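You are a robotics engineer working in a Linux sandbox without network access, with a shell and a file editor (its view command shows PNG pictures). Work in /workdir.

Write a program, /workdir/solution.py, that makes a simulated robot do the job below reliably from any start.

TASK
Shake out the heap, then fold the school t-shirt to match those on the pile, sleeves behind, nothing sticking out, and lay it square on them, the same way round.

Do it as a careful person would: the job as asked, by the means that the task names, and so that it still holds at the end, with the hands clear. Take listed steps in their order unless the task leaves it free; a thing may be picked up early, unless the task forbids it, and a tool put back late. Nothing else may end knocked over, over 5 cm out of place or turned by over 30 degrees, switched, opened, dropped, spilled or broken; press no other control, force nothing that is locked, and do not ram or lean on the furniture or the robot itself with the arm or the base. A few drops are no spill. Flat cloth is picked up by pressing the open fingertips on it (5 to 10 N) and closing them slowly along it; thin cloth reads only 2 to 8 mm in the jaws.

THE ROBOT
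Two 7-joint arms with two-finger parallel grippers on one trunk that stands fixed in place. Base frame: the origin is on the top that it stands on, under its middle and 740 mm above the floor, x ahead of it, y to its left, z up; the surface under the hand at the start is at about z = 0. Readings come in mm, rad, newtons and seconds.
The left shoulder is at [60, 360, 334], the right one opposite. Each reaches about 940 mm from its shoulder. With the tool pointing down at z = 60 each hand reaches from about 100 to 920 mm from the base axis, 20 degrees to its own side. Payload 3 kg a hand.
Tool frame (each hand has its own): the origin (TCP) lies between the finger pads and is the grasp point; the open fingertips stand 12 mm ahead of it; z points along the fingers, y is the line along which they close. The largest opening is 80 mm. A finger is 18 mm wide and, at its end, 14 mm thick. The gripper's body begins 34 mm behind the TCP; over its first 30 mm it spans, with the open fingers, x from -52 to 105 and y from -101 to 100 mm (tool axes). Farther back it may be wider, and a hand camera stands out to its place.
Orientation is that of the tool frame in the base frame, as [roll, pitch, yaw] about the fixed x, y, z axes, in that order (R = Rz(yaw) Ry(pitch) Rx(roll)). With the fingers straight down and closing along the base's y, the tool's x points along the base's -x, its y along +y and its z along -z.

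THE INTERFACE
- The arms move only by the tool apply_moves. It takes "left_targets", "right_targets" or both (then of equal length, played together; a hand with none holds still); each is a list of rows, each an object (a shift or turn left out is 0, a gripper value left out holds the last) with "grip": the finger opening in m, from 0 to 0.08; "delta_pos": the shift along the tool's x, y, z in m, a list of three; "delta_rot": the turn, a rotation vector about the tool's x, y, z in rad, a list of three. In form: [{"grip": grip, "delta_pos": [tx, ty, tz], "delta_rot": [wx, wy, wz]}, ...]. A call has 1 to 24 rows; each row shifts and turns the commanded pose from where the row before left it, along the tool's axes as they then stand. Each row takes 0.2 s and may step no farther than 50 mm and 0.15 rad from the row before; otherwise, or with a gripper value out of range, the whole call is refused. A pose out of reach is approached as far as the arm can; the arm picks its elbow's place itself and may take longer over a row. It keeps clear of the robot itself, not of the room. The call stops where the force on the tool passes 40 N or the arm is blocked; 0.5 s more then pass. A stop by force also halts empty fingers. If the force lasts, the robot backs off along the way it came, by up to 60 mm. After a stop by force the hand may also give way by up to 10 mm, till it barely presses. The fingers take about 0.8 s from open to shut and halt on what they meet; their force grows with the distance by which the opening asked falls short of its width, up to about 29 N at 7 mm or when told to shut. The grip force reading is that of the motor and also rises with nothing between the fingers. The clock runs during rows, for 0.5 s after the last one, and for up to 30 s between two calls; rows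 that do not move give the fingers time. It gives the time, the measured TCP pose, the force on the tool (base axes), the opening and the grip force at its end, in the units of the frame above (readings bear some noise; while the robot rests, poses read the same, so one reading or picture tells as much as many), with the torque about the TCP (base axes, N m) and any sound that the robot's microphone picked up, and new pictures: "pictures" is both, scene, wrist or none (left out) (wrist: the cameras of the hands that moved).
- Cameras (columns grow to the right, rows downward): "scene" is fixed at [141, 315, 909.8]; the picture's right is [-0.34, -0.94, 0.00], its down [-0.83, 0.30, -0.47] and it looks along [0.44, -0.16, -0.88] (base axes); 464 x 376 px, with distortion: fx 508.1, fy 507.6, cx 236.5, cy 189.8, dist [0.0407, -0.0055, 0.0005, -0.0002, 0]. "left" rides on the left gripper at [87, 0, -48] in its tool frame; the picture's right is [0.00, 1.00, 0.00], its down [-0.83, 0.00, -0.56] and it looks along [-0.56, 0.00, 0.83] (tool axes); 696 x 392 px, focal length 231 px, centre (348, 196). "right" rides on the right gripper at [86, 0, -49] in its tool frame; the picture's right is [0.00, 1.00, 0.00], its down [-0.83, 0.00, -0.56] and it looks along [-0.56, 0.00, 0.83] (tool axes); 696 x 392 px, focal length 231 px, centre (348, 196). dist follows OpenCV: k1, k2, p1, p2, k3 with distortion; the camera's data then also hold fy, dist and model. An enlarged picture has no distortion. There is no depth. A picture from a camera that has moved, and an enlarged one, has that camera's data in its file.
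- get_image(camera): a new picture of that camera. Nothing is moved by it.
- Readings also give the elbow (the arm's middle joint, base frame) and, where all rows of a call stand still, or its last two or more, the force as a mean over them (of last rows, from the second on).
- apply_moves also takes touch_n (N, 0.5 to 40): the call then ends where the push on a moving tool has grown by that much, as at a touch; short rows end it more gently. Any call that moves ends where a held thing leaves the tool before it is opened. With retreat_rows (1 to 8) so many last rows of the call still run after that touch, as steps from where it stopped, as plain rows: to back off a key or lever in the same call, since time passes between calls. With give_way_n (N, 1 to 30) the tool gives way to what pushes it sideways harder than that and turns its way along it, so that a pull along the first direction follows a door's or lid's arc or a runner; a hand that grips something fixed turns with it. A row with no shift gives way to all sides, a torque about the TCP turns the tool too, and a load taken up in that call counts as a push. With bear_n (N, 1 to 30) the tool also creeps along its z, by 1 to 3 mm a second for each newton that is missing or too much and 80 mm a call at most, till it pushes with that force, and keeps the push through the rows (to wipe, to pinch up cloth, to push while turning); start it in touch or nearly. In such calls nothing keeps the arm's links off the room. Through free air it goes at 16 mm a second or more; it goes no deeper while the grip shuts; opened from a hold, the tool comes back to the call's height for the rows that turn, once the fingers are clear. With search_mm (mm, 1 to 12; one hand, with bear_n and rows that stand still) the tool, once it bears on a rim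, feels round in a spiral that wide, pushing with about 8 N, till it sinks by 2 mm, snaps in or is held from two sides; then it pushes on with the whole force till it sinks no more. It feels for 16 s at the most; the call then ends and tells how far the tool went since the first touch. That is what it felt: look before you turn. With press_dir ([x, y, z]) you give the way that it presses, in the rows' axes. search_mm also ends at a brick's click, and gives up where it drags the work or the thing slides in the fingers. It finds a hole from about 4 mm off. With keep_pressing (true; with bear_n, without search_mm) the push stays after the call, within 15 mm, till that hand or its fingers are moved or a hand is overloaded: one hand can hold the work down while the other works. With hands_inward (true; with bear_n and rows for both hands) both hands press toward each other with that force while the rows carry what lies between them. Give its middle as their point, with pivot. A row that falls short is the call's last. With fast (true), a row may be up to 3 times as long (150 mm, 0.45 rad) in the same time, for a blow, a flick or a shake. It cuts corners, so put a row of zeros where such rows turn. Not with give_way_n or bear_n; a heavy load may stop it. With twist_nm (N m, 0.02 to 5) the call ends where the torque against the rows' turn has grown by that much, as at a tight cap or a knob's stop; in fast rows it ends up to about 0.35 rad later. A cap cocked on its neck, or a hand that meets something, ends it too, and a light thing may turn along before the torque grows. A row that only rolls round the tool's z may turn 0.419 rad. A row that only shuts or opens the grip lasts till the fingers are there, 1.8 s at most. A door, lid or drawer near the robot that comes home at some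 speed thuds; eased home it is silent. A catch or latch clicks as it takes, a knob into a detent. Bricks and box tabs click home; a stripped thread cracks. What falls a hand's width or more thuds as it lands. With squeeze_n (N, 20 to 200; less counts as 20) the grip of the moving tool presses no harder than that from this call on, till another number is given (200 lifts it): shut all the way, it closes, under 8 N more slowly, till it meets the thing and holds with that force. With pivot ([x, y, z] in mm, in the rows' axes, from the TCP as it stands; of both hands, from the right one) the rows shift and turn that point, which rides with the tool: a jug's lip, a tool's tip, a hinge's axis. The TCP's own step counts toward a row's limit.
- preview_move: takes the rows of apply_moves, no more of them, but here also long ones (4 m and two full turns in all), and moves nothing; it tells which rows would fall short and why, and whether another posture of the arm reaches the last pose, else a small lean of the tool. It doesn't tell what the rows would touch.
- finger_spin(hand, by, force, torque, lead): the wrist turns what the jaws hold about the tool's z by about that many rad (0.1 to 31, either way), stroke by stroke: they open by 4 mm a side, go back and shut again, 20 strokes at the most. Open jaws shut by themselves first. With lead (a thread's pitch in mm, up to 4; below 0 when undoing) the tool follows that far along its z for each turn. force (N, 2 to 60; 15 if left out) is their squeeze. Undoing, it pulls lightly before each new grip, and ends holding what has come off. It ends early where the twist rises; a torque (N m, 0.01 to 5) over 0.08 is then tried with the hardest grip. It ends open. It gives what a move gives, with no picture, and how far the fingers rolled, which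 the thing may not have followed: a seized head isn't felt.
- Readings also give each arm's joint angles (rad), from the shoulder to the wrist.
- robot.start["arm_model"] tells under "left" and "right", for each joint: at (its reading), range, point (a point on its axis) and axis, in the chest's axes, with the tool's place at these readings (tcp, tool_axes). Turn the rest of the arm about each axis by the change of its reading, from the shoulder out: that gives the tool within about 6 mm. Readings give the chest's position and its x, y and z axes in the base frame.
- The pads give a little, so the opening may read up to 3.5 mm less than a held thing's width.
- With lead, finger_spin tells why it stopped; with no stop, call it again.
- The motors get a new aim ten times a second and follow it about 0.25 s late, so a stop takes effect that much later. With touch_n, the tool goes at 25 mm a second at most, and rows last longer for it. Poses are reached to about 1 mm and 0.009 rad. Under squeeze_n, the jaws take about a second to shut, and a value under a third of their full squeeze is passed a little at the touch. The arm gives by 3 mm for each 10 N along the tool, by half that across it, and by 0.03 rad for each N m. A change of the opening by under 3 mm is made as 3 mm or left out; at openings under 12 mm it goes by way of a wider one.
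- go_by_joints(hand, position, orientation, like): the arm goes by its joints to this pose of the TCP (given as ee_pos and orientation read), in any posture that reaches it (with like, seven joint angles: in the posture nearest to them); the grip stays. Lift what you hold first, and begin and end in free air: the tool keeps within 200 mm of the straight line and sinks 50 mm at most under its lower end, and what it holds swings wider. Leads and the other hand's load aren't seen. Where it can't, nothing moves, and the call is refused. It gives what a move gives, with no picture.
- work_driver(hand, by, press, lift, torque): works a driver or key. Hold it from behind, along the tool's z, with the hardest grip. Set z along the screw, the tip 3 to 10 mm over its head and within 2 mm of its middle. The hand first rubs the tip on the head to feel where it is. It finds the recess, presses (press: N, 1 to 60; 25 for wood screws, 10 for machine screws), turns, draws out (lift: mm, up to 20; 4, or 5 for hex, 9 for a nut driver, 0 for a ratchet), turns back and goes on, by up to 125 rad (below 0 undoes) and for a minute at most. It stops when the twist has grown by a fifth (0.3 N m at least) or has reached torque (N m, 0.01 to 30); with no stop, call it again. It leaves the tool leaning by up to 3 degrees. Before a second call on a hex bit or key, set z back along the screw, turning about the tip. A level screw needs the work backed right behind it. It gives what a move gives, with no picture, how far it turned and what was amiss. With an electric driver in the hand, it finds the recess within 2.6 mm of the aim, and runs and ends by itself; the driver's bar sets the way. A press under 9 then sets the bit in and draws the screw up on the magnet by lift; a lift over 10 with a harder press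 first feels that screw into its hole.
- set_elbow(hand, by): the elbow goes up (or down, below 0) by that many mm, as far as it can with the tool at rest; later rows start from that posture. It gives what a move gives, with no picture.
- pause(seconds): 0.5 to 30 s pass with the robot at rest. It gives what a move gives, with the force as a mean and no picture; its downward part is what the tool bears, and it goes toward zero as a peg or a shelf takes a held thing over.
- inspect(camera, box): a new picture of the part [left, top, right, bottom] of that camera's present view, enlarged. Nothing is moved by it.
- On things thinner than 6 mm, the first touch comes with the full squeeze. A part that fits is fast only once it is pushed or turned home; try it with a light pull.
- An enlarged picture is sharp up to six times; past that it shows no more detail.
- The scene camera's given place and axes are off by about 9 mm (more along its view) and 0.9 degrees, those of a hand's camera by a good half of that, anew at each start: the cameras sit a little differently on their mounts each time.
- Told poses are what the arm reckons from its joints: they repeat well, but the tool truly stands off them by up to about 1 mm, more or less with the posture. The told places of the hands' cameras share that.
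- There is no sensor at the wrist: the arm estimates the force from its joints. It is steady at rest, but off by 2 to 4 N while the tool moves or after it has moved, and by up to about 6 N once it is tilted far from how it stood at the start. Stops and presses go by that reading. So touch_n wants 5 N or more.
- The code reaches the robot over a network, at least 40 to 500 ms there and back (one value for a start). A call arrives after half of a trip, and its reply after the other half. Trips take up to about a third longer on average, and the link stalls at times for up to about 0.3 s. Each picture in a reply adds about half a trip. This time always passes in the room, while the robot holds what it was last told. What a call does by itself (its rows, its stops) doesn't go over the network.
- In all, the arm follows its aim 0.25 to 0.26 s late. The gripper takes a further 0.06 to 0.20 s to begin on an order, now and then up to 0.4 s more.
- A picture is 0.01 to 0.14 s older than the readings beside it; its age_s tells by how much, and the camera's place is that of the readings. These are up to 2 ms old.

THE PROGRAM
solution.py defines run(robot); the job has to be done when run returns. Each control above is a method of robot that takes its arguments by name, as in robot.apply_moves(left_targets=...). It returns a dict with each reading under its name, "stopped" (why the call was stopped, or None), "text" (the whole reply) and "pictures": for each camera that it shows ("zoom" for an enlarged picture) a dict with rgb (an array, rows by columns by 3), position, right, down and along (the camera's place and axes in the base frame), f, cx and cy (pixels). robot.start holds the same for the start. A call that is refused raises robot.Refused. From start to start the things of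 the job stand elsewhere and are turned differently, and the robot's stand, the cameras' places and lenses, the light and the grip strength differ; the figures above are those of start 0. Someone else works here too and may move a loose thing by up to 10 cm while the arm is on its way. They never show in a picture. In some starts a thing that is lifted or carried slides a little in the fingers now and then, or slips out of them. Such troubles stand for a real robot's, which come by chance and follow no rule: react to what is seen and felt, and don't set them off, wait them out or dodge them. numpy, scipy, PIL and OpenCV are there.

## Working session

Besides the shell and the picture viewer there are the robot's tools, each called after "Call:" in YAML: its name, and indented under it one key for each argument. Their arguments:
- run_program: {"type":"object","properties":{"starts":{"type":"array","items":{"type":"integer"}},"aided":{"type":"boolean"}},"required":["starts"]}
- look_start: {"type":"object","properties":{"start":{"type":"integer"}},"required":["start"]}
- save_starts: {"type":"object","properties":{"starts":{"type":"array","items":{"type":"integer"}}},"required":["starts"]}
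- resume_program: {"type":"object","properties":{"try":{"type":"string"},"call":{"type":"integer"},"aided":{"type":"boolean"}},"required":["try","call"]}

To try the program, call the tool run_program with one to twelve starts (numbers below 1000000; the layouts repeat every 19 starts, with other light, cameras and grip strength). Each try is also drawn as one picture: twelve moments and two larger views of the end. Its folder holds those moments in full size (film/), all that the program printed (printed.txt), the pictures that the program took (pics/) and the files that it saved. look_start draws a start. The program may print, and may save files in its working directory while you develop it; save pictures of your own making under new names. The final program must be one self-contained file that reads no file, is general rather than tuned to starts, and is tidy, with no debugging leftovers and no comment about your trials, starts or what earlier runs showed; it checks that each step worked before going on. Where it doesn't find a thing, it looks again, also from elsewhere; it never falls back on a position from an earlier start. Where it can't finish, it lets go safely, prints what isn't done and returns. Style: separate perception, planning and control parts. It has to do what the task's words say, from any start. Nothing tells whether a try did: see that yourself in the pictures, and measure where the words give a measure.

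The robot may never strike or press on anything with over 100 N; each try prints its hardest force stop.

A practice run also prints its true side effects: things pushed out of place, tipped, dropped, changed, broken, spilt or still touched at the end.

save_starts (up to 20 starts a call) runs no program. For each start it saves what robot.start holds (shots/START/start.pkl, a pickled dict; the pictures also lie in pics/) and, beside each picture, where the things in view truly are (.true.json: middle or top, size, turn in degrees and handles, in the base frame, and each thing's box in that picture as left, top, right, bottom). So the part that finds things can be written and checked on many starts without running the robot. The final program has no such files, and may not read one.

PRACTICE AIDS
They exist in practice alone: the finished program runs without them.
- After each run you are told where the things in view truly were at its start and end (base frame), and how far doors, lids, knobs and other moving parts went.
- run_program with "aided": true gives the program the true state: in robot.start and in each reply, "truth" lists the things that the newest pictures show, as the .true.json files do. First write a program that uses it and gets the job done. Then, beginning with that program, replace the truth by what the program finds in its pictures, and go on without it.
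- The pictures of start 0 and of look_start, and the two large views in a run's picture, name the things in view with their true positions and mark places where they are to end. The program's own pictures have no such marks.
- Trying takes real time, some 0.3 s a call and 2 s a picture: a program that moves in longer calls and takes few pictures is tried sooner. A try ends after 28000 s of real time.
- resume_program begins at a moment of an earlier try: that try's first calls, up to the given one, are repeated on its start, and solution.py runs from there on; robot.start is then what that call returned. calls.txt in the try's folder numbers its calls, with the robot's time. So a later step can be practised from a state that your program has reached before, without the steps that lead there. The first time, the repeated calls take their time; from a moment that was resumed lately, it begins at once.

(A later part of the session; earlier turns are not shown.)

```bash
cd /workdir; ls; wc -l src/* dev/*; cat mk.sh; cat src/a_base.py src/b_see.py
```

```text
__pycache__
cat.py
dev
exp
grid.py
mk.sh
mont.py
pics
runs
shots
solution.py
src
start0
tmp
   77 src/a_base.py
  184 src/b_see.py
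  227 src/d_arm.py
  156 src/e_plan.py
  151 src/g_control.py
   80 src/h_job.py
   42 dev/collect.py
   18 dev/fake.py
   25 dev/hooks.py
   16 dev/util.py
  976 total
#!/bin/bash
cat /workdir/src/*.py "$@" > /workdir/solution.py; python3 -m py_compile /workdir/solution.py
"""Shake out a t-shirt, fold it like those on the pile and lay it on them.

Lengths are in mm and angles in rad, in the robot's base frame. The file has
five parts: geometry, perception, planning, control and the job itself.
"""
import itertools
from dataclasses import dataclass, field

import cv2
import numpy as np
from scipy import ndimage, optimize, signal
from scipy.spatial.transform import Rotation

HANDS = ("left", "right")


class Trouble(Exception):
    """A step did not work; the job looks again and goes on from what it sees."""


# ------------------------------------------------------------------ geometry

def unit(angle):
    return np.stack([np.cos(angle), np.sin(angle)], -1)


def heading(vector):
    vector = np.asarray(vector)
    return np.arctan2(vector[..., 1], vector[..., 0])


def wrap(angle, about=0.0, period=2 * np.pi):
    return (angle - about + period / 2) % period - period / 2 + about


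def norm(vector):
    return np.linalg.norm(vector, axis=-1)


@dataclass
class Frame:
    """A place and a heading on the table; local points are (ahead, left)."""
    origin: np.ndarray
    angle: float

    @property
    def axes(self):
        return unit(self.angle + np.array([0, np.pi / 2]))

    def world(self, points):
        return self.origin + np.asarray(points, float) @ self.axes

    def local(self, points):
        return (np.asarray(points, float) - self.origin) @ self.axes.T


@dataclass
class Box:
    """A rectangle on the table, centred on its frame."""
    frame: Frame
    size: np.ndarray

    def corners(self):
        return self.frame.world(np.array([[1, 1], [-1, 1], [-1, -1], [1, -1]]) * self.size / 2)

    def distance(self, points):
        """Distance from the outline, below zero inside."""
        over = np.abs(self.frame.local(points)) - self.size / 2
        return norm(np.maximum(over, 0)) + np.minimum(over.max(-1), 0)

    def grown(self, by):
        return Box(self.frame, self.size + 2 * by)

    @staticmethod
    def between(frame, low, high):
        low, high = np.asarray(low, float), np.asarray(high, float)
        return Box(Frame(frame.world((low + high) / 2), frame.angle), high - low)


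# ---------------------------------------------------------------- perception

RING_STEP = 2.0     # spacing of the points of an outline
PILE_TOP = 50.0


@dataclass
class Map:
    """A square top view of a level plane; rows run ahead, columns to the left."""
    frame: Frame
    half: float
    step: float = 1.0

    def points(self):
        ticks = np.arange(-self.half, self.half + self.step / 2, self.step)
        return self.frame.world(np.stack(np.meshgrid(ticks, ticks, indexing="ij"), -1))

    def world(self, cells):
        return self.frame.world(np.asarray(cells) * self.step - self.half)

    def cells(self, points):
        return (self.frame.local(points) + self.half) / self.step

    def read(self, image, points):
        cells = np.moveaxis(self.cells(points), -1, 0)
        return ndimage.map_coordinates(image.astype(np.float32), cells, order=1)

    def draw(self, picture, z=0.0):
        """The picture laid out on the plane at height z, and where it covers it."""
        column, row, seen = project(picture, self.points(), z)
        rgb = cv2.remap(np.ascontiguousarray(picture["rgb"]), column.astype(np.float32),
                        row.astype(np.float32), cv2.INTER_CUBIC, borderMode=cv2.BORDER_REPLICATE)
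        return rgb.astype(np.float32), seen


def project(picture, points, z):
    """Column and row of table points at height z, and whether they are in view."""
    rays = np.concatenate([points, np.full_like(points[..., :1], z)], -1) - picture["position"]
    depth = np.maximum(rays @ picture["along"], 1.0)
    column = picture["cx"] + picture["f"] * (rays @ picture["right"]) / depth
    row = picture["cy"] + picture["f"] * (rays @ picture["down"]) / depth
    rows, columns = picture["rgb"].shape[:2]
    return column, row, (column > 1) & (column < columns - 2) & (row > 1) & (row < rows - 2)


def log_colour(rgb, blur):
    return np.log(cv2.GaussianBlur(rgb, (0, 0), blur) + 6)


def is_blue(rgb, blur=1.0):
    colour = log_colour(rgb, blur)
    return colour[..., 2] - colour[..., 0] > 0.28


def room_angle(pictures, centre):
    """The heading, up to quarter turns, that most straight lines around a point share."""
    plan = Map(Frame(centre, 0.0), 700, 4)
    weight = np.zeros(180)
    for picture in pictures:
        rgb, seen = plan.draw(picture)
        grey = log_colour(rgb, 1.5).mean(-1)
        slope = np.stack(np.gradient(grey), -1)[ndimage.binary_erosion(seen, iterations=5)]
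        bins = np.round(heading(slope) / (np.pi / 2) * 180).astype(int) % 180
        weight += np.bincount(bins, np.minimum(norm(slope), 0.04), 180)
    return wrap(ndimage.gaussian_filter1d(weight, 2, mode="wrap").argmax() * np.pi / 360, 0, np.pi / 2)


def table_region(picture, plan):
    """The smooth, warm-coloured stretch that surrounds the robot's foot, and what is in view."""
    colour = log_colour(picture["rgb"].astype(np.float32), 1.3)
    warmth = colour[..., 0] - colour[..., 2]
    grey = np.percentile(warmth[warmth > -0.2], 20)
    slope = np.hypot(*np.gradient(colour[..., 0]))
    smooth = ndimage.binary_opening((slope < 0.035) & (warmth > grey + 0.25), np.ones((5, 5)))
    column, row, seen = project(picture, plan.points(), 0.0)
    labels = ndimage.map_coordinates(ndimage.label(smooth)[0], [row, column], order=0) * seen
    near = labels[(norm(plan.points()) < 400) & (labels > 0)]
    return labels == (np.bincount(near).argmax() if len(near) else -1), seen


def find_table(pictures):
    """The table top, as far as the pictures agree on it, or None."""
    plan = Map(Frame(np.zeros(2), 0.0), 1200, 5)
    votes, views = np.sum([table_region(picture, plan) for picture in pictures], 0)
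    points = plan.points()[votes >= np.clip(views, 1, 2)]
    if len(points) * plan.step ** 2 < 1e5:
        return None
    frame = Frame(np.zeros(2), room_angle(pictures, points.mean(0)))
    low, high = np.percentile(frame.local(points), [0.1, 99.9], 0)
    return Box.between(frame, low, high).grown(10)


@dataclass
class Patch:
    """One connected piece of blue cloth in a top view."""
    plan: Map
    rgb: np.ndarray
    mask: np.ndarray
    whole: bool

    def __post_init__(self):
        self.area = self.mask.sum() * self.plan.step ** 2
        self.centre = self.plan.world(np.argwhere(self.mask).mean(0))
        contours = cv2.findContours(self.mask.astype(np.uint8), cv2.RETR_EXTERNAL, cv2.CHAIN_APPROX_NONE)[0]
        ring = self.plan.world(max(contours, key=len)[:, 0, ::-1])
        ring = ndimage.gaussian_filter1d(ring, 1.5, axis=0, mode="wrap")
        if cv2.contourArea(ring.astype(np.float32), True) < 0:
            ring = ring[::-1]
        along = np.r_[0, np.cumsum(norm(np.diff(ring, axis=0)))]
        ticks = np.arange(0, along[-1], RING_STEP)
        self.ring = np.stack([np.interp(ticks, along, c) for c in ring.T], -1)

    def box(self):
        """The smallest rectangle around it, heading along its longer sides."""
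        centre, size, degrees = cv2.minAreaRect(self.ring.astype(np.float32))
        angle = np.radians(degrees) + (np.pi / 2 if size[0] < size[1] else 0)
        return Box(Frame(np.array(centre), angle), np.array(sorted(size, reverse=True)))

    def marks(self):
        """The points of the chest print that show: those of the disc, and those of the lettering."""
        colour = log_colour(self.rgb, 0.8 / self.plan.step)
        inner = ndimage.binary_erosion(self.mask, iterations=max(1, int(4 / self.plan.step)))
        pale = inner & (colour[..., 0] > np.median(colour[..., 0][self.mask]) + 0.6)
        warmth = colour[..., 0] - colour[..., 2]
        disc = ndimage.binary_opening(pale & (warmth > 0.35), iterations=max(1, int(2 / self.plan.step)))
        rim = ndimage.binary_dilation(disc, iterations=max(2, int(7 / self.plan.step)))
        return [self.plan.world(np.argwhere(m)) for m in (disc, pale & ~rim & (warmth > -0.3))]


def find_patches(picture, plan, z, allowed=None):
    """The pieces of blue cloth in a picture, taken to lie at height z, largest first."""
    rgb, seen = plan.draw(picture, z)
    blue = is_blue(rgb, 1.0 / plan.step) & seen
    if allowed is not None:
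        blue &= allowed(plan.points())
    labels, count = ndimage.label(ndimage.binary_opening(ndimage.binary_fill_holes(blue), iterations=2))
    unseen = ~ndimage.binary_erosion(seen, iterations=3)
    masks = [labels == k for k in range(1, count + 1)]
    patches = [Patch(plan, rgb, m, not (m & unseen).any()) for m in masks if m.sum() * plan.step ** 2 > 6000]
    return sorted(patches, key=lambda patch: -patch.area)


def printed_box(patch):
    """The rectangle of a folded shirt that lies front up, heading toward its collar, or None."""
    box = patch.box()
    disc, letters = patch.marks()
    cell = patch.plan.step ** 2
    if len(disc) * cell < 500 or len(letters) * cell < 100 or patch.area < 0.8 * box.size.prod():
        return None
    quarters = round(wrap(heading(disc.mean(0) - np.median(letters, 0)) - box.frame.angle) / (np.pi / 2))
    size = box.size[::-1] if quarters % 2 else box.size
    return Box(Frame(box.frame.origin, wrap(box.frame.angle + quarters * np.pi / 2)), size)


def find_pile(patches):
    """The pile among the patches: a folded shirt with a pale board showing around it."""
    for patch in patches:
        box = printed_box(patch)
        if box is None or not patch.whole or not 150 < box.size.min() < box.size.max() < 310:
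            continue
        colour = log_colour(patch.rgb, 0.5)
        warmth = colour[..., 0] - colour[..., 2]
        away = box.distance(patch.plan.points())
        board, beyond = warmth[(away > 2) & (away < 14)], warmth[(away > 45) & (away < 70)]
        if np.percentile(board, 35) < np.median(beyond) - 0.15:
            return box
    return None


def find_tips(patch):
    """Where the outline comes to a point, as indices of the ring."""
    ring, span = patch.ring, int(30 / RING_STEP)
    turn = wrap(heading(np.roll(ring, -span, 0) - ring) - heading(ring - np.roll(ring, span, 0)))
    peaks = signal.find_peaks(np.tile(turn, 3), height=0.6, distance=span * 0.8)[0] - len(ring)
    return peaks[(peaks >= 0) & (peaks < len(ring))]


def inward(patch, point):
    """The heading from a point of the outline into the cloth."""
    cells = np.argwhere(patch.mask)
    near = cells[norm(cells - patch.plan.cells(point)) * patch.plan.step < 45]
    return heading(patch.plan.world(near.mean(0)) - point)
```

```bash
cd /workdir; cat src/d_arm.py src/e_plan.py
```

```text
# ------------------------------------------------------------------ planning
# A hand's pose is [x, y, z, yaw, lean]. At yaw 0 the fingers close along y and the camera
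# is on the near side; a lean above 0 tips the fingers toward the arm's own foot.

TOUCH = 15.0        # height of the tool point with the fingertips on flat cloth
HOVER = 130.0
CLEAR = 320.0       # things beside the table may stand this high
TRUNK_RADIUS, FOOT_RADIUS = 55.0, 95.0
HAND_BALLS = np.array([[0, 0, -12, 25], [0, 0, -78, 48], [0, 62, -72, 42], [0, -62, -72, 42],
                       [72, 0, -66, 38], [0, 0, -140, 50]], float)
HAND_CORNERS = np.array([[-45, 101, -36], [-45, -101, -36], [45, 101, -36], [45, -101, -36],
                         [105, 25, -34], [105, -25, -34], [-52, 0, -34]], float)


def pose(point, z, yaw, lean=0.0):
    return np.array([point[0], point[1], z, yaw, lean], float)


def fill_in(keys, parts=3):
    """A list of poses with more poses between its neighbours."""
    keys = np.asarray(keys)
    steps = np.arange(parts)[:, None] / parts
    between = keys[..., :-1, None, :] * (1 - steps) + keys[..., 1:, None, :] * steps
    return np.concatenate([between.reshape(*keys.shape[:-2], -1, 5), keys[..., -1:, :]], -2)


class Arm:
    """An arm held in the upright plane through its tool point."""

    def __init__(self, start, hand):
        model = start["arm_model"][hand]
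        axes, chest = np.array(start["chest axes"]), np.array(start["chest position"])
        point, axis = np.array(model["point"]) @ axes + chest, np.array(model["axis"]) @ axes
        upper, fore = point[3] - point[1], point[4] - point[3]
        to_tool = np.array(model["tcp"]) @ axes + chest - point[4]
        self.shoulder = point[0]
        self.upper, self.fore = norm(upper), norm(fore)
        self.cranks = np.arccos([abs(upper @ axis[2]) / self.upper, abs(fore @ axis[4]) / self.fore])
        self.length = abs(to_tool @ axis[6])
        self.offset = np.sqrt(to_tool @ to_tool - self.length ** 2)
        self.sense = np.sign(axis[0, 2])
        self.low, self.high = np.array(model["range"]).T

    def azimuth(self, points):
        return heading(np.asarray(points)[..., :2] - self.shoulder[:2])

    def radius(self, points):
        return norm(np.asarray(points)[..., :2] - self.shoulder[:2])

    def at(self, azimuth, radius, z, lean=0.0):
        return pose(self.shoulder[:2] + radius * unit(azimuth), z, azimuth, lean)

    def wrist(self, radius, z, lean):
        """How far the wrist stands out from the shoulder, and above it."""
        return (radius + self.length * np.sin(lean) - self.offset * np.cos(lean),
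                z - self.shoulder[2] + self.length * np.cos(lean) + self.offset * np.sin(lean))

    def eased(self, poses):
        """The poses, leaned just as much more as the arm needs to reach them with ease."""
        poses = np.array(poses, float)
        extra = np.arange(70) // 2 * 0.03 * (-1) ** np.arange(70)
        z = poses[..., 2:3]
        out, up = self.wrist(self.radius(poses)[..., None], z, poses[..., 4:5] + extra)
        span = np.hypot(out, up)
        easy = (span > np.interp(z, [20, 100], [222, 240])) & (span < 695) & (out > 150)
        poses[..., 4] += extra[easy.argmax(-1)]
        return poses

    def rotation(self, poses):
        yaw, lean = poses[..., 3].ravel(), poses[..., 4].ravel()
        tangent = np.c_[unit(self.azimuth(poses).ravel() + np.pi / 2), np.zeros_like(lean)]
        upright = Rotation.from_rotvec(np.outer(yaw, [0, 0, 1])).as_matrix() * [-1, 1, -1]
        return (Rotation.from_rotvec(tangent * lean[:, None]).as_matrix() @ upright).reshape(*poses.shape[:-1], 3, 3)

    def joints(self, poses):
        azimuth, lean = self.azimuth(poses), poses[..., 4]
        out, up = self.wrist(self.radius(poses), poses[..., 2], lean)
        span, a, b = np.hypot(out, up), self.upper, self.fore
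        at_shoulder = np.arccos(np.clip((a * a + span ** 2 - b * b) / (2 * a * span), -1, 1))
        at_elbow = np.arccos(np.clip((a * a + b * b - span ** 2) / (2 * a * b), -1, 1))
        lift = np.arctan2(out, up) - at_shoulder - self.cranks[0]
        bend = self.cranks.sum() + np.pi - at_elbow
        roll = wrap(self.sense * (azimuth - poses[..., 3]), (self.low[6] + self.high[6]) / 2)
        zero = np.zeros_like(lift)
        return np.stack([self.sense * azimuth, lift, zero, bend, zero, np.pi - lift - bend + lean, roll], -1)

    def reach_slack(self, poses):
        """How far the poses are from the limits of the arm, roughly in mm."""
        joints = self.joints(poses)
        span = np.hypot(*self.wrist(self.radius(poses), poses[..., 2], poses[..., 4]))
        turning = np.minimum(joints - self.low, self.high - joints)[..., [0, 1, 5, 6]].min(-1)
        return np.minimum(np.minimum(3 * (span - 218), 3 * (705 - span)), 150 * (turning - 0.08))

    def on_hand(self, poses, points):
        return poses[..., None, :3] + np.einsum("...ij,kj->...ki", self.rotation(poses), points)

    def balls(self, poses):
        """Balls that cover the hand (first) and the arm: centres and radii."""
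        radial = unit(self.azimuth(poses))

        def in_plane(out, up):
            return self.shoulder + np.concatenate([out[..., None] * radial, up[..., None]], -1)

        slope = self.joints(poses)[..., 1] + self.cranks[0]
        elbow = in_plane(self.upper * np.sin(slope), self.upper * np.cos(slope))
        wrist = in_plane(*self.wrist(self.radius(poses), poses[..., 2], poses[..., 4]))
        flange = poses[..., :3] - self.length * self.rotation(poses)[..., 2]
        links = [flange, wrist, (3 * wrist + elbow) / 4, (wrist + elbow) / 2, (wrist + 3 * elbow) / 4,
                 elbow, (2 * elbow + self.shoulder) / 3, (elbow + 2 * self.shoulder) / 3]
        centres = np.concatenate([self.on_hand(poses, HAND_BALLS[:, :3]), np.stack(links, -2)], -2)
        return centres, np.r_[HAND_BALLS[:, 3], 60, 68, 68, 68, 70, 80, 72, 72]


@dataclass
class Room:
    """What the arms and the cloth have to keep clear of."""
    arms: dict
    table: Box = None
    pile: Box = None

    def feet(self):
        return [arm.shoulder[:2] for arm in self.arms.values()]

    def free(self, points):
        """How far points of the table are from its rim and from all that stands on it."""
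        gaps = [-self.table.distance(points) - 15, self.pile.distance(points) - 25, norm(points) - TRUNK_RADIUS]
        return np.min(gaps + [norm(points - foot) - FOOT_RADIUS for foot in self.feet()], 0)

    def slack(self, hand, poses):
        """How much room one arm has to spare in these poses, the other arm aside."""
        arm = self.arms[hand]
        centres, radii = arm.balls(poses)
        gaps = [arm.reach_slack(poses), (norm(centres[..., :2]) - radii).min(-1) - TRUNK_RADIUS]
        for other in self.arms.values():
            count = len(HAND_BALLS) if other is arm else len(radii)
            away = centres[..., :count, :] - other.shoulder
            away[..., 2] = np.maximum(away[..., 2], 0)
            gaps.append((norm(away) - radii[:count]).min(-1) - FOOT_RADIUS)
        corners = arm.on_hand(poses, HAND_CORNERS)
        gaps.append(2 * (corners[..., 2].min(-1) - 20))
        if self.table is not None:
            rim = np.maximum(-self.table.distance(centres[..., :2]), centres[..., 2] - CLEAR) - radii
            gaps.append(rim.min(-1) - 8)
        if self.pile is not None:
            gaps.append(np.maximum(self.pile.distance(corners[..., :2]), corners[..., 2] - PILE_TOP).min(-1) - 10)
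        return np.min(gaps, 0)

    def gap(self, left, right):
        """The room between the two arms in these poses."""
        (a, radii), (b, _) = self.arms["left"].balls(left), self.arms["right"].balls(right)
        return (norm(a[..., :, None, :] - b[..., None, :, :]) - radii[:, None] - radii).min((-1, -2)) - 12

    def path_slack(self, hand, paths):
        """The least slack along each path, given by its key poses; also the paths filled in."""
        arm = self.arms[hand]
        dense = arm.eased(fill_in(paths))
        slack = self.slack(hand, dense).min(-1)
        jumps = np.abs(np.diff(arm.joints(dense)[..., [0, 6]], axis=-2)).max((-1, -2)) > np.pi
        tipped = ((np.abs(dense[..., 4]) > 0.04) & (dense[..., 2] < TOUCH + 1)).any(-1)
        return np.where(jumps | tipped, np.minimum(slack, -50), slack), dense

    def parked(self, hand):
        arm = self.arms[hand]
        return arm.at(0.45 * np.sign(arm.shoulder[1]), 350, 400)

    def choose(self, options, enough=25.0):
        """From each working hand's (cost, key poses) options, the best that can be done together.

        Gives (merit, {hand: key poses}), or None. A hand without options stays parked.
        """
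        count = len(next(iter(options.values()))[0][1])
        short = {}
        for hand in HANDS:
            costs, paths = map(np.array, zip(*options.get(hand, [(0.0, [self.parked(hand)] * count)])))
            slack, dense = self.path_slack(hand, paths)
            best = [k for k in np.argsort(costs - np.minimum(slack, enough))[:40] if slack[k] > 0][:7]
            if not best:
                return None
            short[hand] = costs[best], slack[best], dense[best], paths[best]
        (cost_l, slack_l, dense_l, _), (cost_r, slack_r, dense_r, _) = short["left"], short["right"]
        slack = np.minimum(self.gap(dense_l[:, None], dense_r[None]).min(-1), np.minimum.outer(slack_l, slack_r))
        merit = np.where(slack > 0, np.minimum(slack, enough) - np.add.outer(cost_l, cost_r), -np.inf)
        if not np.isfinite(merit.max()):
            return None
        picks = dict(zip(HANDS, np.unravel_index(merit.argmax(), merit.shape)))
        return merit.max(), {hand: short[hand][3][picks[hand]] for hand in options}

    def swing(self, hand, start, goal, count=9):
        """Key poses of an empty hand from start to goal, going round its own foot."""
        arm = self.arms[hand]
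        ends = np.array([start, goal])
        polar = np.c_[arm.azimuth(ends), arm.radius(ends), ends[:, 2], ends[:, 4], arm.joints(ends)[:, 6]]
        steps = np.linspace(polar[0], polar[1], count)
        keys = np.array([arm.at(*step[:4]) for step in steps])
        keys[:, 3] -= arm.sense * steps[:, 4]
        return keys

    def routes(self, start, goal):
        """Ways for both empty hands from start to goal, with their slack, the simplest first."""
        park = {hand: self.parked(hand) for hand in HANDS}
        stops = [[]]
        for one, other in (HANDS, HANDS[::-1]):
            stops.append([{one: goal[one], other: start[other]}])
        for one, other in (HANDS, HANDS[::-1]):
            stops.append([{one: start[one], other: park[other]}, {one: goal[one], other: park[other]}])
        for first, last in itertools.product(HANDS, HANDS):
            stops.append([{**start, first: park[first]}, park, {**goal, last: park[last]}])
        for between in stops:
            stations = [start, *between, goal]
            paths = {hand: np.concatenate([self.swing(hand, a[hand], b[hand]) for a, b in zip(stations, stations[1:])])
                     for hand in HANDS}
            eased = {hand: self.arms[hand].eased(paths[hand]) for hand in HANDS}
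            slack = np.min([self.gap(eased["left"], eased["right"])] + [self.slack(h, eased[h]) for h in HANDS], 0)
            yield slack.min() - min(slack[0], slack[-1], 12) + 1, paths

    def route(self, start, goal):
        tried = []
        for slack, paths in self.routes(start, goal):
            if slack > 0:
                return paths
            tried.append((slack, paths))
        slack, paths = max(tried, key=lambda pair: pair[0])
        if slack < -20:
            raise Trouble("no clear way for the arms")
        return paths


# An action gives each working hand its key poses: over the cloth, down on it, shut on it,
# the way that it carries the cloth, and last its pose after letting go.

HANG_ONE, HANG_TWO = 570.0, 470.0       # heights at which the shirt hangs free
SWEET_SPOT = np.array([400.0, 0.0])     # where both hands work most easily


@dataclass
class Grip:
    """Where the fingers are to meet, and the heading in which the outer one scoops."""
    point: np.ndarray
    inward: float
    leeway: float = 0.8
    opening: float = 40.0

    def starts(self):
        """The ways to take it, as (cost, first three key poses)."""
        for offset, flip in itertools.product(self.leeway * np.array([0, -0.5, 0.5, -1, 1]), (0, np.pi)):
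            closing = self.inward + offset
            yaw, open_at = closing - np.pi / 2 + flip, self.point - unit(closing) * self.opening / 2
            yield 12 * abs(offset), [pose(open_at, HOVER, yaw), pose(open_at, TOUCH, yaw), pose(self.point, TOUCH, yaw)]


def edge_grip(point, direction, depth=26.0, **more):
    return Grip(point + depth * unit(direction), direction, **more)


def risen(key):
    return key + [0, 0, HOVER - 20, 0, 0]


def places(room, footprint, angles, pinches=(), count=60):
    """Frames in which a footprint lies free and given (hand, point)s are in easy reach, best first."""
    ticks = np.arange(-300, 301, 20)
    shifts = np.stack(np.meshgrid(ticks, ticks), -1).reshape(-1, 2)
    found = []
    for cost, angle in angles:
        turned = Frame(np.zeros(2), angle)
        origins = SWEET_SPOT + shifts - turned.world(np.mean(footprint, 0))
        spare = room.free(origins[:, None] + turned.world(footprint)).min(-1)
        for hand, point in pinches:
            spare = np.minimum(spare, room.arms[hand].radius(origins + turned.world(point)) - 290)
        merit = np.minimum(spare, 15) - cost - 0.05 * norm(shifts)
        found += [(m, Frame(origin, angle)) for m, origin in zip(merit, origins) if m > -150]
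    frames = []
    for _, frame in sorted(found, key=lambda pair: -pair[0]):
        if all(norm(frame.origin - f.origin) + 200 * abs(frame.angle - f.angle) > 25 for f in frames):
            frames.append(frame)
            yield frame
            if len(frames) == count:
                return


def around(angle, most=0.6):
    return [(25 * abs(offset), angle + offset) for offset in np.arange(-most, most + 0.01, 0.15)]


def plan_trail(room, grip):
    """Lift the shirt by one point, so that it hangs out, and lay it down in a long trail."""
    footprint = [(x, y) for x in (0, -130, -260, -390, -520) for y in (-90, 90)]
    plans = []
    for hand in HANDS:
        arm, toward = room.arms[hand], -np.sign(room.arms[hand].shoulder[1]) * np.pi / 2
        if not 275 < arm.radius(grip.point) < 780:
            continue
        for frame in places(room, footprint, around(toward) + around(-toward), count=12):
            start, end = frame.world([-HANG_ONE, 0]), frame.origin
            options = []
            for cost, keys in grip.starts():
                lifted = pose((2 * grip.point + SWEET_SPOT) / 3, 300, keys[0][3])
                for yaw in wrap(frame.angle + np.array([0, np.pi / 2, np.pi, -np.pi / 2]), keys[0][3]):
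                    way = [lifted, pose((start + SWEET_SPOT) / 2, HANG_ONE, yaw), pose(start, HANG_ONE, yaw), pose(end, 28, yaw)]
                    options.append((cost + 2 * abs(yaw - keys[0][3]), keys + way + [risen(way[-1])]))
            plan = room.choose({hand: options})
            if plan:
                plans.append(plan)
                break
    return max(plans, key=lambda plan: plan[0], default=None)


def lay_keys(frame, side, width, yaw, run):
    """One hand's way from where the shirt hangs free to where it is laid; side is +1 on the frame's left."""
    across = side * width / 2
    keys = [pose(frame.world([-run, across]), HANG_TWO, yaw), pose(frame.world([0, across]), 24, yaw)]
    return keys + [risen(keys[-1])]


def plan_hang(room, grips, frame, width, run=450.0, twist=True):
    """Lift the shirt by two points, the first ending on the frame's left, and lay it in that frame."""
    span, middle = grips[0].point - grips[1].point, (grips[0].point + grips[1].point) / 2
    hang = frame.world([-0.65 * run, 0])
    plans = []
    for hands in (HANDS, HANDS[::-1]):
        natural = -np.pi / 2 + np.pi * (hands != HANDS)
        turn = wrap(frame.angle + np.pi / 2 + natural) - wrap(heading(span) + natural)
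        if max(abs(wrap(heading(span) + natural)), abs(wrap(frame.angle + np.pi / 2 + natural))) > 2.1:
            continue
        options = {}
        for hand, grip, side in zip(hands, grips, (1, -1)):
            options[hand] = []
            for cost, keys in grip.starts():
                carried = keys[0][3] + turn
                twists = [0.0] + [wrap(frame.angle + flip - carried) for flip in (0, np.pi) if twist]
                for extra in twists:
                    way = [pose(middle + (hang - middle) * t + side * unit(heading(span) + turn * t) * norm(span) / 2,
                                z, keys[0][3] + (turn + extra) * t)
                           for t, z in ((0, 110), (0.3, 270), (0.65, 400), (1, HANG_TWO))]
                    way += lay_keys(frame, side, width, carried + extra, run)
                    options[hand].append((cost + 3 * abs(extra), keys + way))
        plan = room.choose(options)
        if plan:
            plans.append((plan[0] - 4 * abs(turn), plan[1]))
    return max(plans, key=lambda plan: plan[0], default=None)


def plan_spread(room, grips):
    """Hang the shirt from two points and lay it out away from the robot; gives the action and its frame."""
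    footprint = [(20, 230), (20, -230), (-160, 170), (-160, -170), (-320, 165), (-320, -165), (-400, 0)]
    pinches = [("left", (-320, 165)), ("right", (-320, -165))]
    width = max(norm(grips[0].point - grips[1].point), 440)
    for frame in places(room, footprint, around(0.0), pinches, count=14):
        plans = [plan_hang(room, pair, frame, width) for pair in (grips, grips[::-1])]
        if any(plans):
            return max(filter(None, plans), key=lambda plan: plan[0])[1], frame
    return None


def plan_lay(room, holding, frame, width, run=450.0):
    """The way down for a shirt that hangs from both hands, as near to the frame as they can."""
    sides = np.sign(frame.local([holding[hand][:2] for hand in HANDS]) @ [0, 1] - frame.local(
        np.mean([holding[hand][:2] for hand in HANDS], 0))[1])
    for back, narrower in sorted(itertools.product((0, 15, 30, 60, 100), (0, 30, 80, 150)), key=sum):
        nearer = Frame(frame.world([-back, 0]), frame.angle)
        plan = room.choose({hand: [(0.0, [holding[hand]] + lay_keys(nearer, side, width - narrower, holding[hand][3], run - back))]
                            for hand, side in zip(HANDS, sides)})
        if plan:
            return plan[1]
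    raise Trouble("no room to lay the shirt down")


def plan_look(room, point, height=440.0, hands=HANDS):
    """Poses from which one hand's camera looks down on a point while the other arm keeps away."""
    plans = []
    for hand in hands:
        arm = room.arms[hand]
        radius = np.clip(arm.radius(point) + 40, 300, 720)
        key = arm.at(arm.azimuth(point), radius, height, 0.45)
        plan = room.choose({hand: [(0.1 * abs(arm.radius(point) - 480), [key, key])]})
        if plan:
            plans.append((plan[0], hand, key))
    if not plans:
        raise Trouble("no pose to look from")
    _, hand, key = max(plans, key=lambda plan: plan[0])
    return hand, {**{other: room.parked(other) for other in HANDS}, hand: key}
```

```bash
cd /workdir; cat src/g_control.py src/h_job.py; cat dev/hooks.py dev/collect.py
```

```text
# ------------------------------------------------------------------- control

class Hands:
    """Moves the two hands and checks what comes of it."""

    def __init__(self, robot, room):
        self.robot, self.room, self.reading = robot, room, robot.start

    def send(self, control, **arguments):
        try:
            self.reading = getattr(self.robot, control)(**arguments)
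        except self.robot.Refused as refusal:
            raise Trouble(f"refused: {refusal}") from refusal
        return self.reading

    def placed(self, hand):
        turn = Rotation.from_euler("xyz", self.reading[hand + "_orientation"]).as_matrix()
        return np.array(self.reading[hand + "_ee_pos"], float), turn

    def pose(self, hand):
        position, turn = self.placed(hand)
        azimuth = self.room.arms[hand].azimuth(position)
        lean = np.arctan2(-turn[:2, 2] @ unit(azimuth), -turn[2, 2])
        upright = Rotation.from_rotvec(-lean * np.r_[unit(azimuth + np.pi / 2), 0]).as_matrix() @ turn
        return np.r_[position, heading(-upright[:, 0]), lean]

    def poses(self):
        return {hand: self.pose(hand) for hand in HANDS}

    def width(self, hand):
        return self.reading[hand + "_grip_width"]

    def rows(self, paths, step, turn_step):
        """Rows that take the hands through their key poses together."""
        keys = {}
        for hand, path in paths.items():
            here = self.pose(hand)
            here[3:] = wrap(here[3], path[0][3]), path[0][4]
            keys[hand] = np.array([here, *path])
        gaps = np.max([np.maximum(norm(np.diff(k[:, :3], axis=0)) / step, np.abs(np.diff(k[:, 3:], axis=0)).max(-1) / turn_step)
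                       for k in keys.values()], 0)
        elapsed = np.r_[0, np.cumsum(np.maximum(gaps, 1e-6))]
        ticks = np.linspace(0, elapsed[-1], int(np.ceil(elapsed[-1])) + 1)[1:]
        moves = {}
        for hand, k in keys.items():
            arm = self.room.arms[hand]
            dense = arm.eased(np.stack([np.interp(ticks, elapsed, column) for column in k.T], -1))
            position, turn = self.placed(hand)
            turns = np.concatenate([[turn], arm.rotation(dense)])
            moves[hand] = (turns, np.diff([position, *dense[:, :3]], axis=0),
                           Rotation.from_matrix(turns[:-1].transpose(0, 2, 1) @ turns[1:]).as_rotvec())
        parts = np.ceil(np.max([norm(move[2]) for move in moves.values()], 0) / 0.145 + 1e-9).astype(int)
        return {hand: [{"delta_pos": list(shift @ start @ Rotation.from_rotvec(spin * k / n).as_matrix() / n / 1000),
                        "delta_rot": list(spin / n)}
                       for start, shift, spin, n in zip(*move, parts) for k in range(n)]
                for hand, move in moves.items()}

    def follow(self, paths, step=45.0, opening=None):
        """Go through the key poses, and check that the hands arrive."""
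        rows = self.rows(paths, step, 0.13)
        for hand, width in (opening or {}).items():
            rows[hand][0]["grip"] = width / 1000
        for first in range(0, len(next(iter(rows.values()))), 24):
            reply = self.send("apply_moves", **{hand + "_targets": r[first:first + 24] for hand, r in rows.items()})
            if reply["stopped"] or "out of reach" in reply["text"]:
                break
        if any(norm(self.placed(hand)[0] - path[-1][:3]) > 12 for hand, path in paths.items()):
            raise Trouble(reply["stopped"] or "a hand fell short of its way")

    def straighten(self):
        """Bring an arm whose elbow has wandered back into its upright plane."""
        for hand, arm in self.room.arms.items():
            here = self.pose(hand)
            wanted = arm.joints(arm.eased(here))
            off = np.abs(self.reading[hand + "_joint angles"] - wanted)
            if here[2] > HOVER + 60 and (off[2] > 0.8 or off[4] > 1.2):
                angles = Rotation.from_matrix(arm.rotation(arm.eased(here))).as_euler("xyz")
                try:
                    self.send("go_by_joints", hand=hand, position=list(here[:3]), orientation=list(angles), like=list(wanted))
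                except Trouble:
                    pass

    def travel(self, goal, opening=None):
        """Take the empty hands to their poses; a hand without one is parked."""
        goal = {hand: goal.get(hand, self.room.parked(hand)) for hand in HANDS}
        self.follow(self.room.route(self.poses(), goal), opening=opening)
        self.straighten()

    def pinch(self, action, press=6.5):
        """Press the open fingertips on the cloth and draw the outer one in to the inner one."""
        openings = {hand: 2 * norm(keys[2, :2] - keys[1, :2]) for hand, keys in action.items()}
        self.travel({hand: keys[0] for hand, keys in action.items()}, openings)
        self.follow({hand: [keys[1] + [0, 0, 25, 0, 0], keys[1] + [0, 0, 6, 0, 0]] for hand, keys in action.items()})
        rows = {}
        for hand, keys in action.items():
            shift = list((keys[2, :3] - keys[1, :3]) @ self.placed(hand)[1] / 4000)
            closing = [{"grip": openings[hand] * share / 1000, "delta_pos": shift} for share in (0.75, 0.5, 0.25, 0)]
            rows[hand + "_targets"] = ([{"grip": openings[hand] / 1000}] * 3 + closing
                                       + [{"grip": 0.0, "delta_pos": [1e-5, 0, 0]}] * 2)
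        self.send("apply_moves", bear_n=press, **rows)
        self.check_hold(action)

    def check_hold(self, hands):
        if not all(0.8 < self.width(hand) < 25 for hand in hands):
            raise Trouble("no cloth between the fingers")

    def carry(self, paths, step=45.0):
        self.follow(paths, step)
        self.check_hold(paths)

    def shake(self, hands, stroke, times=2):
        """Flick the held shirt to and fro along a vector."""
        rows = {}
        for hand in hands:
            local = np.asarray(stroke) @ self.placed(hand)[1] / 1000
            rows[hand + "_targets"] = [{"delta_pos": list(local * way)} for way in (1, -1) * times + (0, 0)]
        self.send("apply_moves", fast=True, **rows)
        self.check_hold(hands)

    def stretch(self, most):
        """Draw the hands apart till the cloth is taut between them; gives their distance."""
        span = self.placed("left")[0] - self.placed("right")[0]
        count = int(np.clip(np.ceil((most - norm(span)) / 40), 1, 24))
        step = span / norm(span) * max(most - norm(span), 2) / 2000 / count
        self.send("apply_moves", touch_n=5, **{
            hand + "_targets": [{"delta_pos": list(side * step @ self.placed(hand)[1])}] * count
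            for hand, side in zip(HANDS, (1, -1))})
        self.check_hold(HANDS)
        return norm(self.placed("left")[0] - self.placed("right")[0])

    def let_go(self, hands, opening=36.0):
        """Open the fingers and lift them clear."""
        self.send("apply_moves", **{hand + "_targets": [{"grip": opening / 1000}] for hand in hands})
        poses = {hand: self.pose(hand) for hand in hands}
        low = {hand: [here + [0, 0, 25, 0, 0], np.r_[here[:2], max(HOVER, here[2] + 50), here[3:]]]
               for hand, here in poses.items() if here[2] < HOVER - 5}
        if low:
            self.follow(low, 30)

    def picture(self, hand):
        return self.robot.get_image(camera=hand)["pictures"][hand]

    def close_up(self, hand, picture, points, margin=25.0):
        """An enlarged picture of the part of a view that holds these points."""
        corners = np.concatenate([points + margin * unit(k * np.pi / 2) for k in range(4)])
        column, row, _ = project(picture, corners, 0.0)
        rows, columns = picture["rgb"].shape[:2]
        box = np.clip([column.min(), row.min(), column.max(), row.max()], 0, [columns, rows] * 2)
        return self.robot.inspect(camera=hand, box=[int(v) for v in box])["pictures"]["zoom"]


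# ------------------------------------------------------------------- the job

class Job:
    def __init__(self, robot):
        self.room = Room({hand: Arm(robot.start, hand) for hand in HANDS})
        self.hands = Hands(robot, self.room)
        self.where = None       # the middle of the shirt, as last seen or laid
        self.dice = np.random.default_rng(0)

    def survey(self):
        """Find the table, the pile and the heap."""
        room, pictures = self.room, []
        for azimuth in (-0.35, 0.45):
            self.hands.travel({hand: arm.at(azimuth * np.sign(arm.shoulder[1]), 360, 540, 0.5)
                               for hand, arm in room.arms.items()}, dict.fromkeys(HANDS, 80))
            pictures += [self.hands.picture(hand) for hand in HANDS]
        table = find_table(pictures)
        if table is None:
            raise Trouble("the table is not to be seen")
        plan = Map(Frame(np.zeros(2), 0.0), 1000, 3)
        views = [find_patches(picture, plan, 40, lambda points: table.distance(points) < 350) for picture in pictures]
        piles = [box for box in map(find_pile, views) if box]
        if not piles:
            raise Trouble("the pile is not to be seen")
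        room.pile = min(piles, key=lambda box: box.size.prod())
        heaps = [p for view in views for p in view if p.whole and room.pile.distance(p.centre) > 60 and p.area > 15000]
        if not heaps:
            raise Trouble("the heap is not to be seen")
        heap = min(heaps, key=lambda patch: max(table.distance(patch.centre), 0) + patch.area / 1000)
        self.where = heap.centre
        known = table.frame.local([*table.corners(), *(heap.centre + 70 * unit(table.frame.angle + np.arange(4) * np.pi / 2))])
        room.table = Box.between(table.frame, known.min(0), known.max(0))

    def look(self, z=6.0):
        """A close top view of the shirt."""
        room = self.room

        def allowed(points):
            return (room.pile.distance(points) > 22) & (room.table.distance(points) < 120)

        for attempt in range(4):
            hand, goal = plan_look(room, self.where, 440 + 40 * attempt)
            self.hands.travel(goal, dict.fromkeys(HANDS, 80))
            picture = self.hands.picture(hand)
            patches = find_patches(picture, Map(Frame(self.where, 0.0), 900, 3), z, allowed)
            if not patches:
                self.where = SWEET_SPOT + 150 * unit(attempt * 2.1)
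                continue
            off, self.where = norm(patches[0].centre - self.where), patches[0].centre
            if off < 110 and patches[0].whole:
                close = self.hands.close_up(hand, picture, patches[0].ring)
                patches = find_patches(close, Map(Frame(self.where, 0.0), 380), z, allowed)
                if patches:
                    return patches[0]
        raise Trouble("the shirt is not to be seen")

    def trail(self, action):
        """Lift the shirt by one point, shake it out and trail it down on the table."""
        (hand, keys), = action.items()
        self.hands.pinch(action)
        self.hands.carry({hand: keys[3:5]})
        self.hands.shake([hand], [0, 0, -110], 3)
        self.hands.carry({hand: keys[5:6]})
        self.hands.carry({hand: keys[6:7]})
        self.where = (keys[5, :2] + keys[6, :2]) / 2
        self.hands.let_go([hand])

    def spread(self, action, frame, run=450.0, most=570.0):
        """Hang the shirt from two points, pull it taut and lay it out; gives their distance in the cloth."""
        self.hands.pinch(action)
        self.hands.carry({hand: keys[3:7] for hand, keys in action.items()})
        width = self.hands.stretch(most) - 28
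        way = plan_lay(self.room, self.hands.poses(), frame, width, run)
        self.hands.carry({hand: keys[1:2] for hand, keys in way.items()})
        self.hands.carry({hand: keys[2:3] for hand, keys in way.items()})
        self.where = frame.world([-170, 0])
        self.hands.let_go(HANDS)
        return width


# dev hooks
import builtins, pickle, time, traceback, os
np.set_printoptions(precision=1, suppress=True, linewidth=200)
T0=time.time()
def log(*a):
    with open('log.txt','a') as f: builtins.print(*a,file=f)
class Spy:
    def __init__(s,robot): s.r=robot; s.start=robot.start; s.Refused=robot.Refused; s.n=0; s.truth={}; s.note(robot.start)
    def note(s,r):
        for t in r.get('truth') or []:
            k=t['name']
            if k.startswith('folded'): k+=' top' if t['centre'][2]>30 else ' low'
            s.truth['shirt' if 'own_corners' in t else k]=t
    def __getattr__(s,name):
        def f(**kw):
            r=getattr(s.r,name)(**kw); s.n+=1; s.note(r)
            if name not in('get_image','inspect'):
                hs=[h for h in HANDS if h+'_targets' in kw or kw.get('hand')==h]
                log(f"#{s.n} {name[:5]} {[k for k in kw if 'targets' not in k and k not in('position','orientation','like')] or ''} t={r['time']:.0f}/{time.time()-T0:.0f}",*[f"{h[0]}:{np.round(r[h+'_ee_pos']).astype(int)} F{np.round(r[h+'_wrist_force']).astype(int)} w{r[h+'_grip_width']} q3,5={r[h+'_joint angles'][2]:.1f},{r[h+'_joint angles'][4]:.1f}" for h in hs],(r['stopped'] or '')[:150],*[l[:200] for l in r['text'].split('\n') if 'approach' in l])
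            return r
        return f
def keep(name,patch,spy,**more):
    pickle.dump(dict(origin=patch.plan.frame.origin,half=patch.plan.half,step=patch.plan.step,rgb=np.clip(patch.rgb,0,255).astype('u1'),mask=np.packbits(patch.mask),truth=dict(spy.truth),call=spy.n,**more),open(name+'.pkl','wb'))
def run(robot):
    spy=Spy(robot); job=Job(spy); room=job.room
    job.survey(); log('ROOM',room.table.corners().round().tolist(),room.pile,job.where)
    last=None; rng=np.random.default_rng(int(abs(job.where[0]*1000))%9973); tried=[]
    for k in range(8):
        try:
            p=job.look(); t=spy.truth['shirt']; keep(f'v{k:02d}',p,spy,last=last)
            C=np.array(t['own_corners'],float); tips=p.ring[find_tips(p)]
            log('LOOK',k,'area',p.area,'open',t['lies_open'],C.tolist(),len(tips))
            G=lambda q: edge_grip(q,inward(p,q))
            got={}
            for i,c in enumerate(C):
                d=norm(tips-c[:2])
                if d.min()<28 and (norm(C[:,:2]-c[:2])<55).sum()==1: got[i]=tips[d.argmin()]
            D=norm(tips[:,None]-tips[None]); far=[tips[i] for i in np.unravel_index(D.argmax(),D.shape)]
            cand=[]
            if t['lies_open']>0.87 or k==0 or D.max()<330:
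                cand=[('rand',[q]) for q in rng.permutation(tips)]
            else:
                if 0 in got and 1 in got: cand.append(('HH',[got[0],got[1]]))
                if 2 in got and 3 in got: cand.append(('SS',[got[2],got[3]]))
                if last and last[0] in('rand','one'): cand.append(('far',far))
                for a,b in((0,2),(1,3)):
                    if a in got and b in got: cand.append(('HS',[got[a],got[b]]))
                cand+=[('one',[got[i]]) for i in sorted(got)]+[('rand',[q]) for q in rng.permutation(tips)]
                if len(tried)>1 and tried[-1]==tried[-2]==cand[0][0]: cand=cand[1:]
            for kind,pts in cand:
                t0=time.time()
                if len(pts)==2 and norm(pts[0]-pts[1])<230: continue
                plan=plan_trail(room,G(pts[0])) if len(pts)==1 else plan_spread(room,[G(q) for q in pts])
                log('PLAN',kind,np.array(pts).round().tolist(),bool(plan),round(time.time()-t0,1))
                if not plan: continue
                last=[kind,None]; tried.append(kind)
                if len(pts)==1: job.trail(plan[1])
                else: last[1]=job.spread(*plan); log('WIDTH',last)
                break
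        except Trouble as e:
            log('TROUBLE',e); last=['trouble',None]
            try: job.hands.let_go(HANDS)
            except Trouble as e: log('TROUBLE2',e)
        except Exception: log(traceback.format_exc()); return
    p=job.look(); keep('v08',p,spy,last=last)
```

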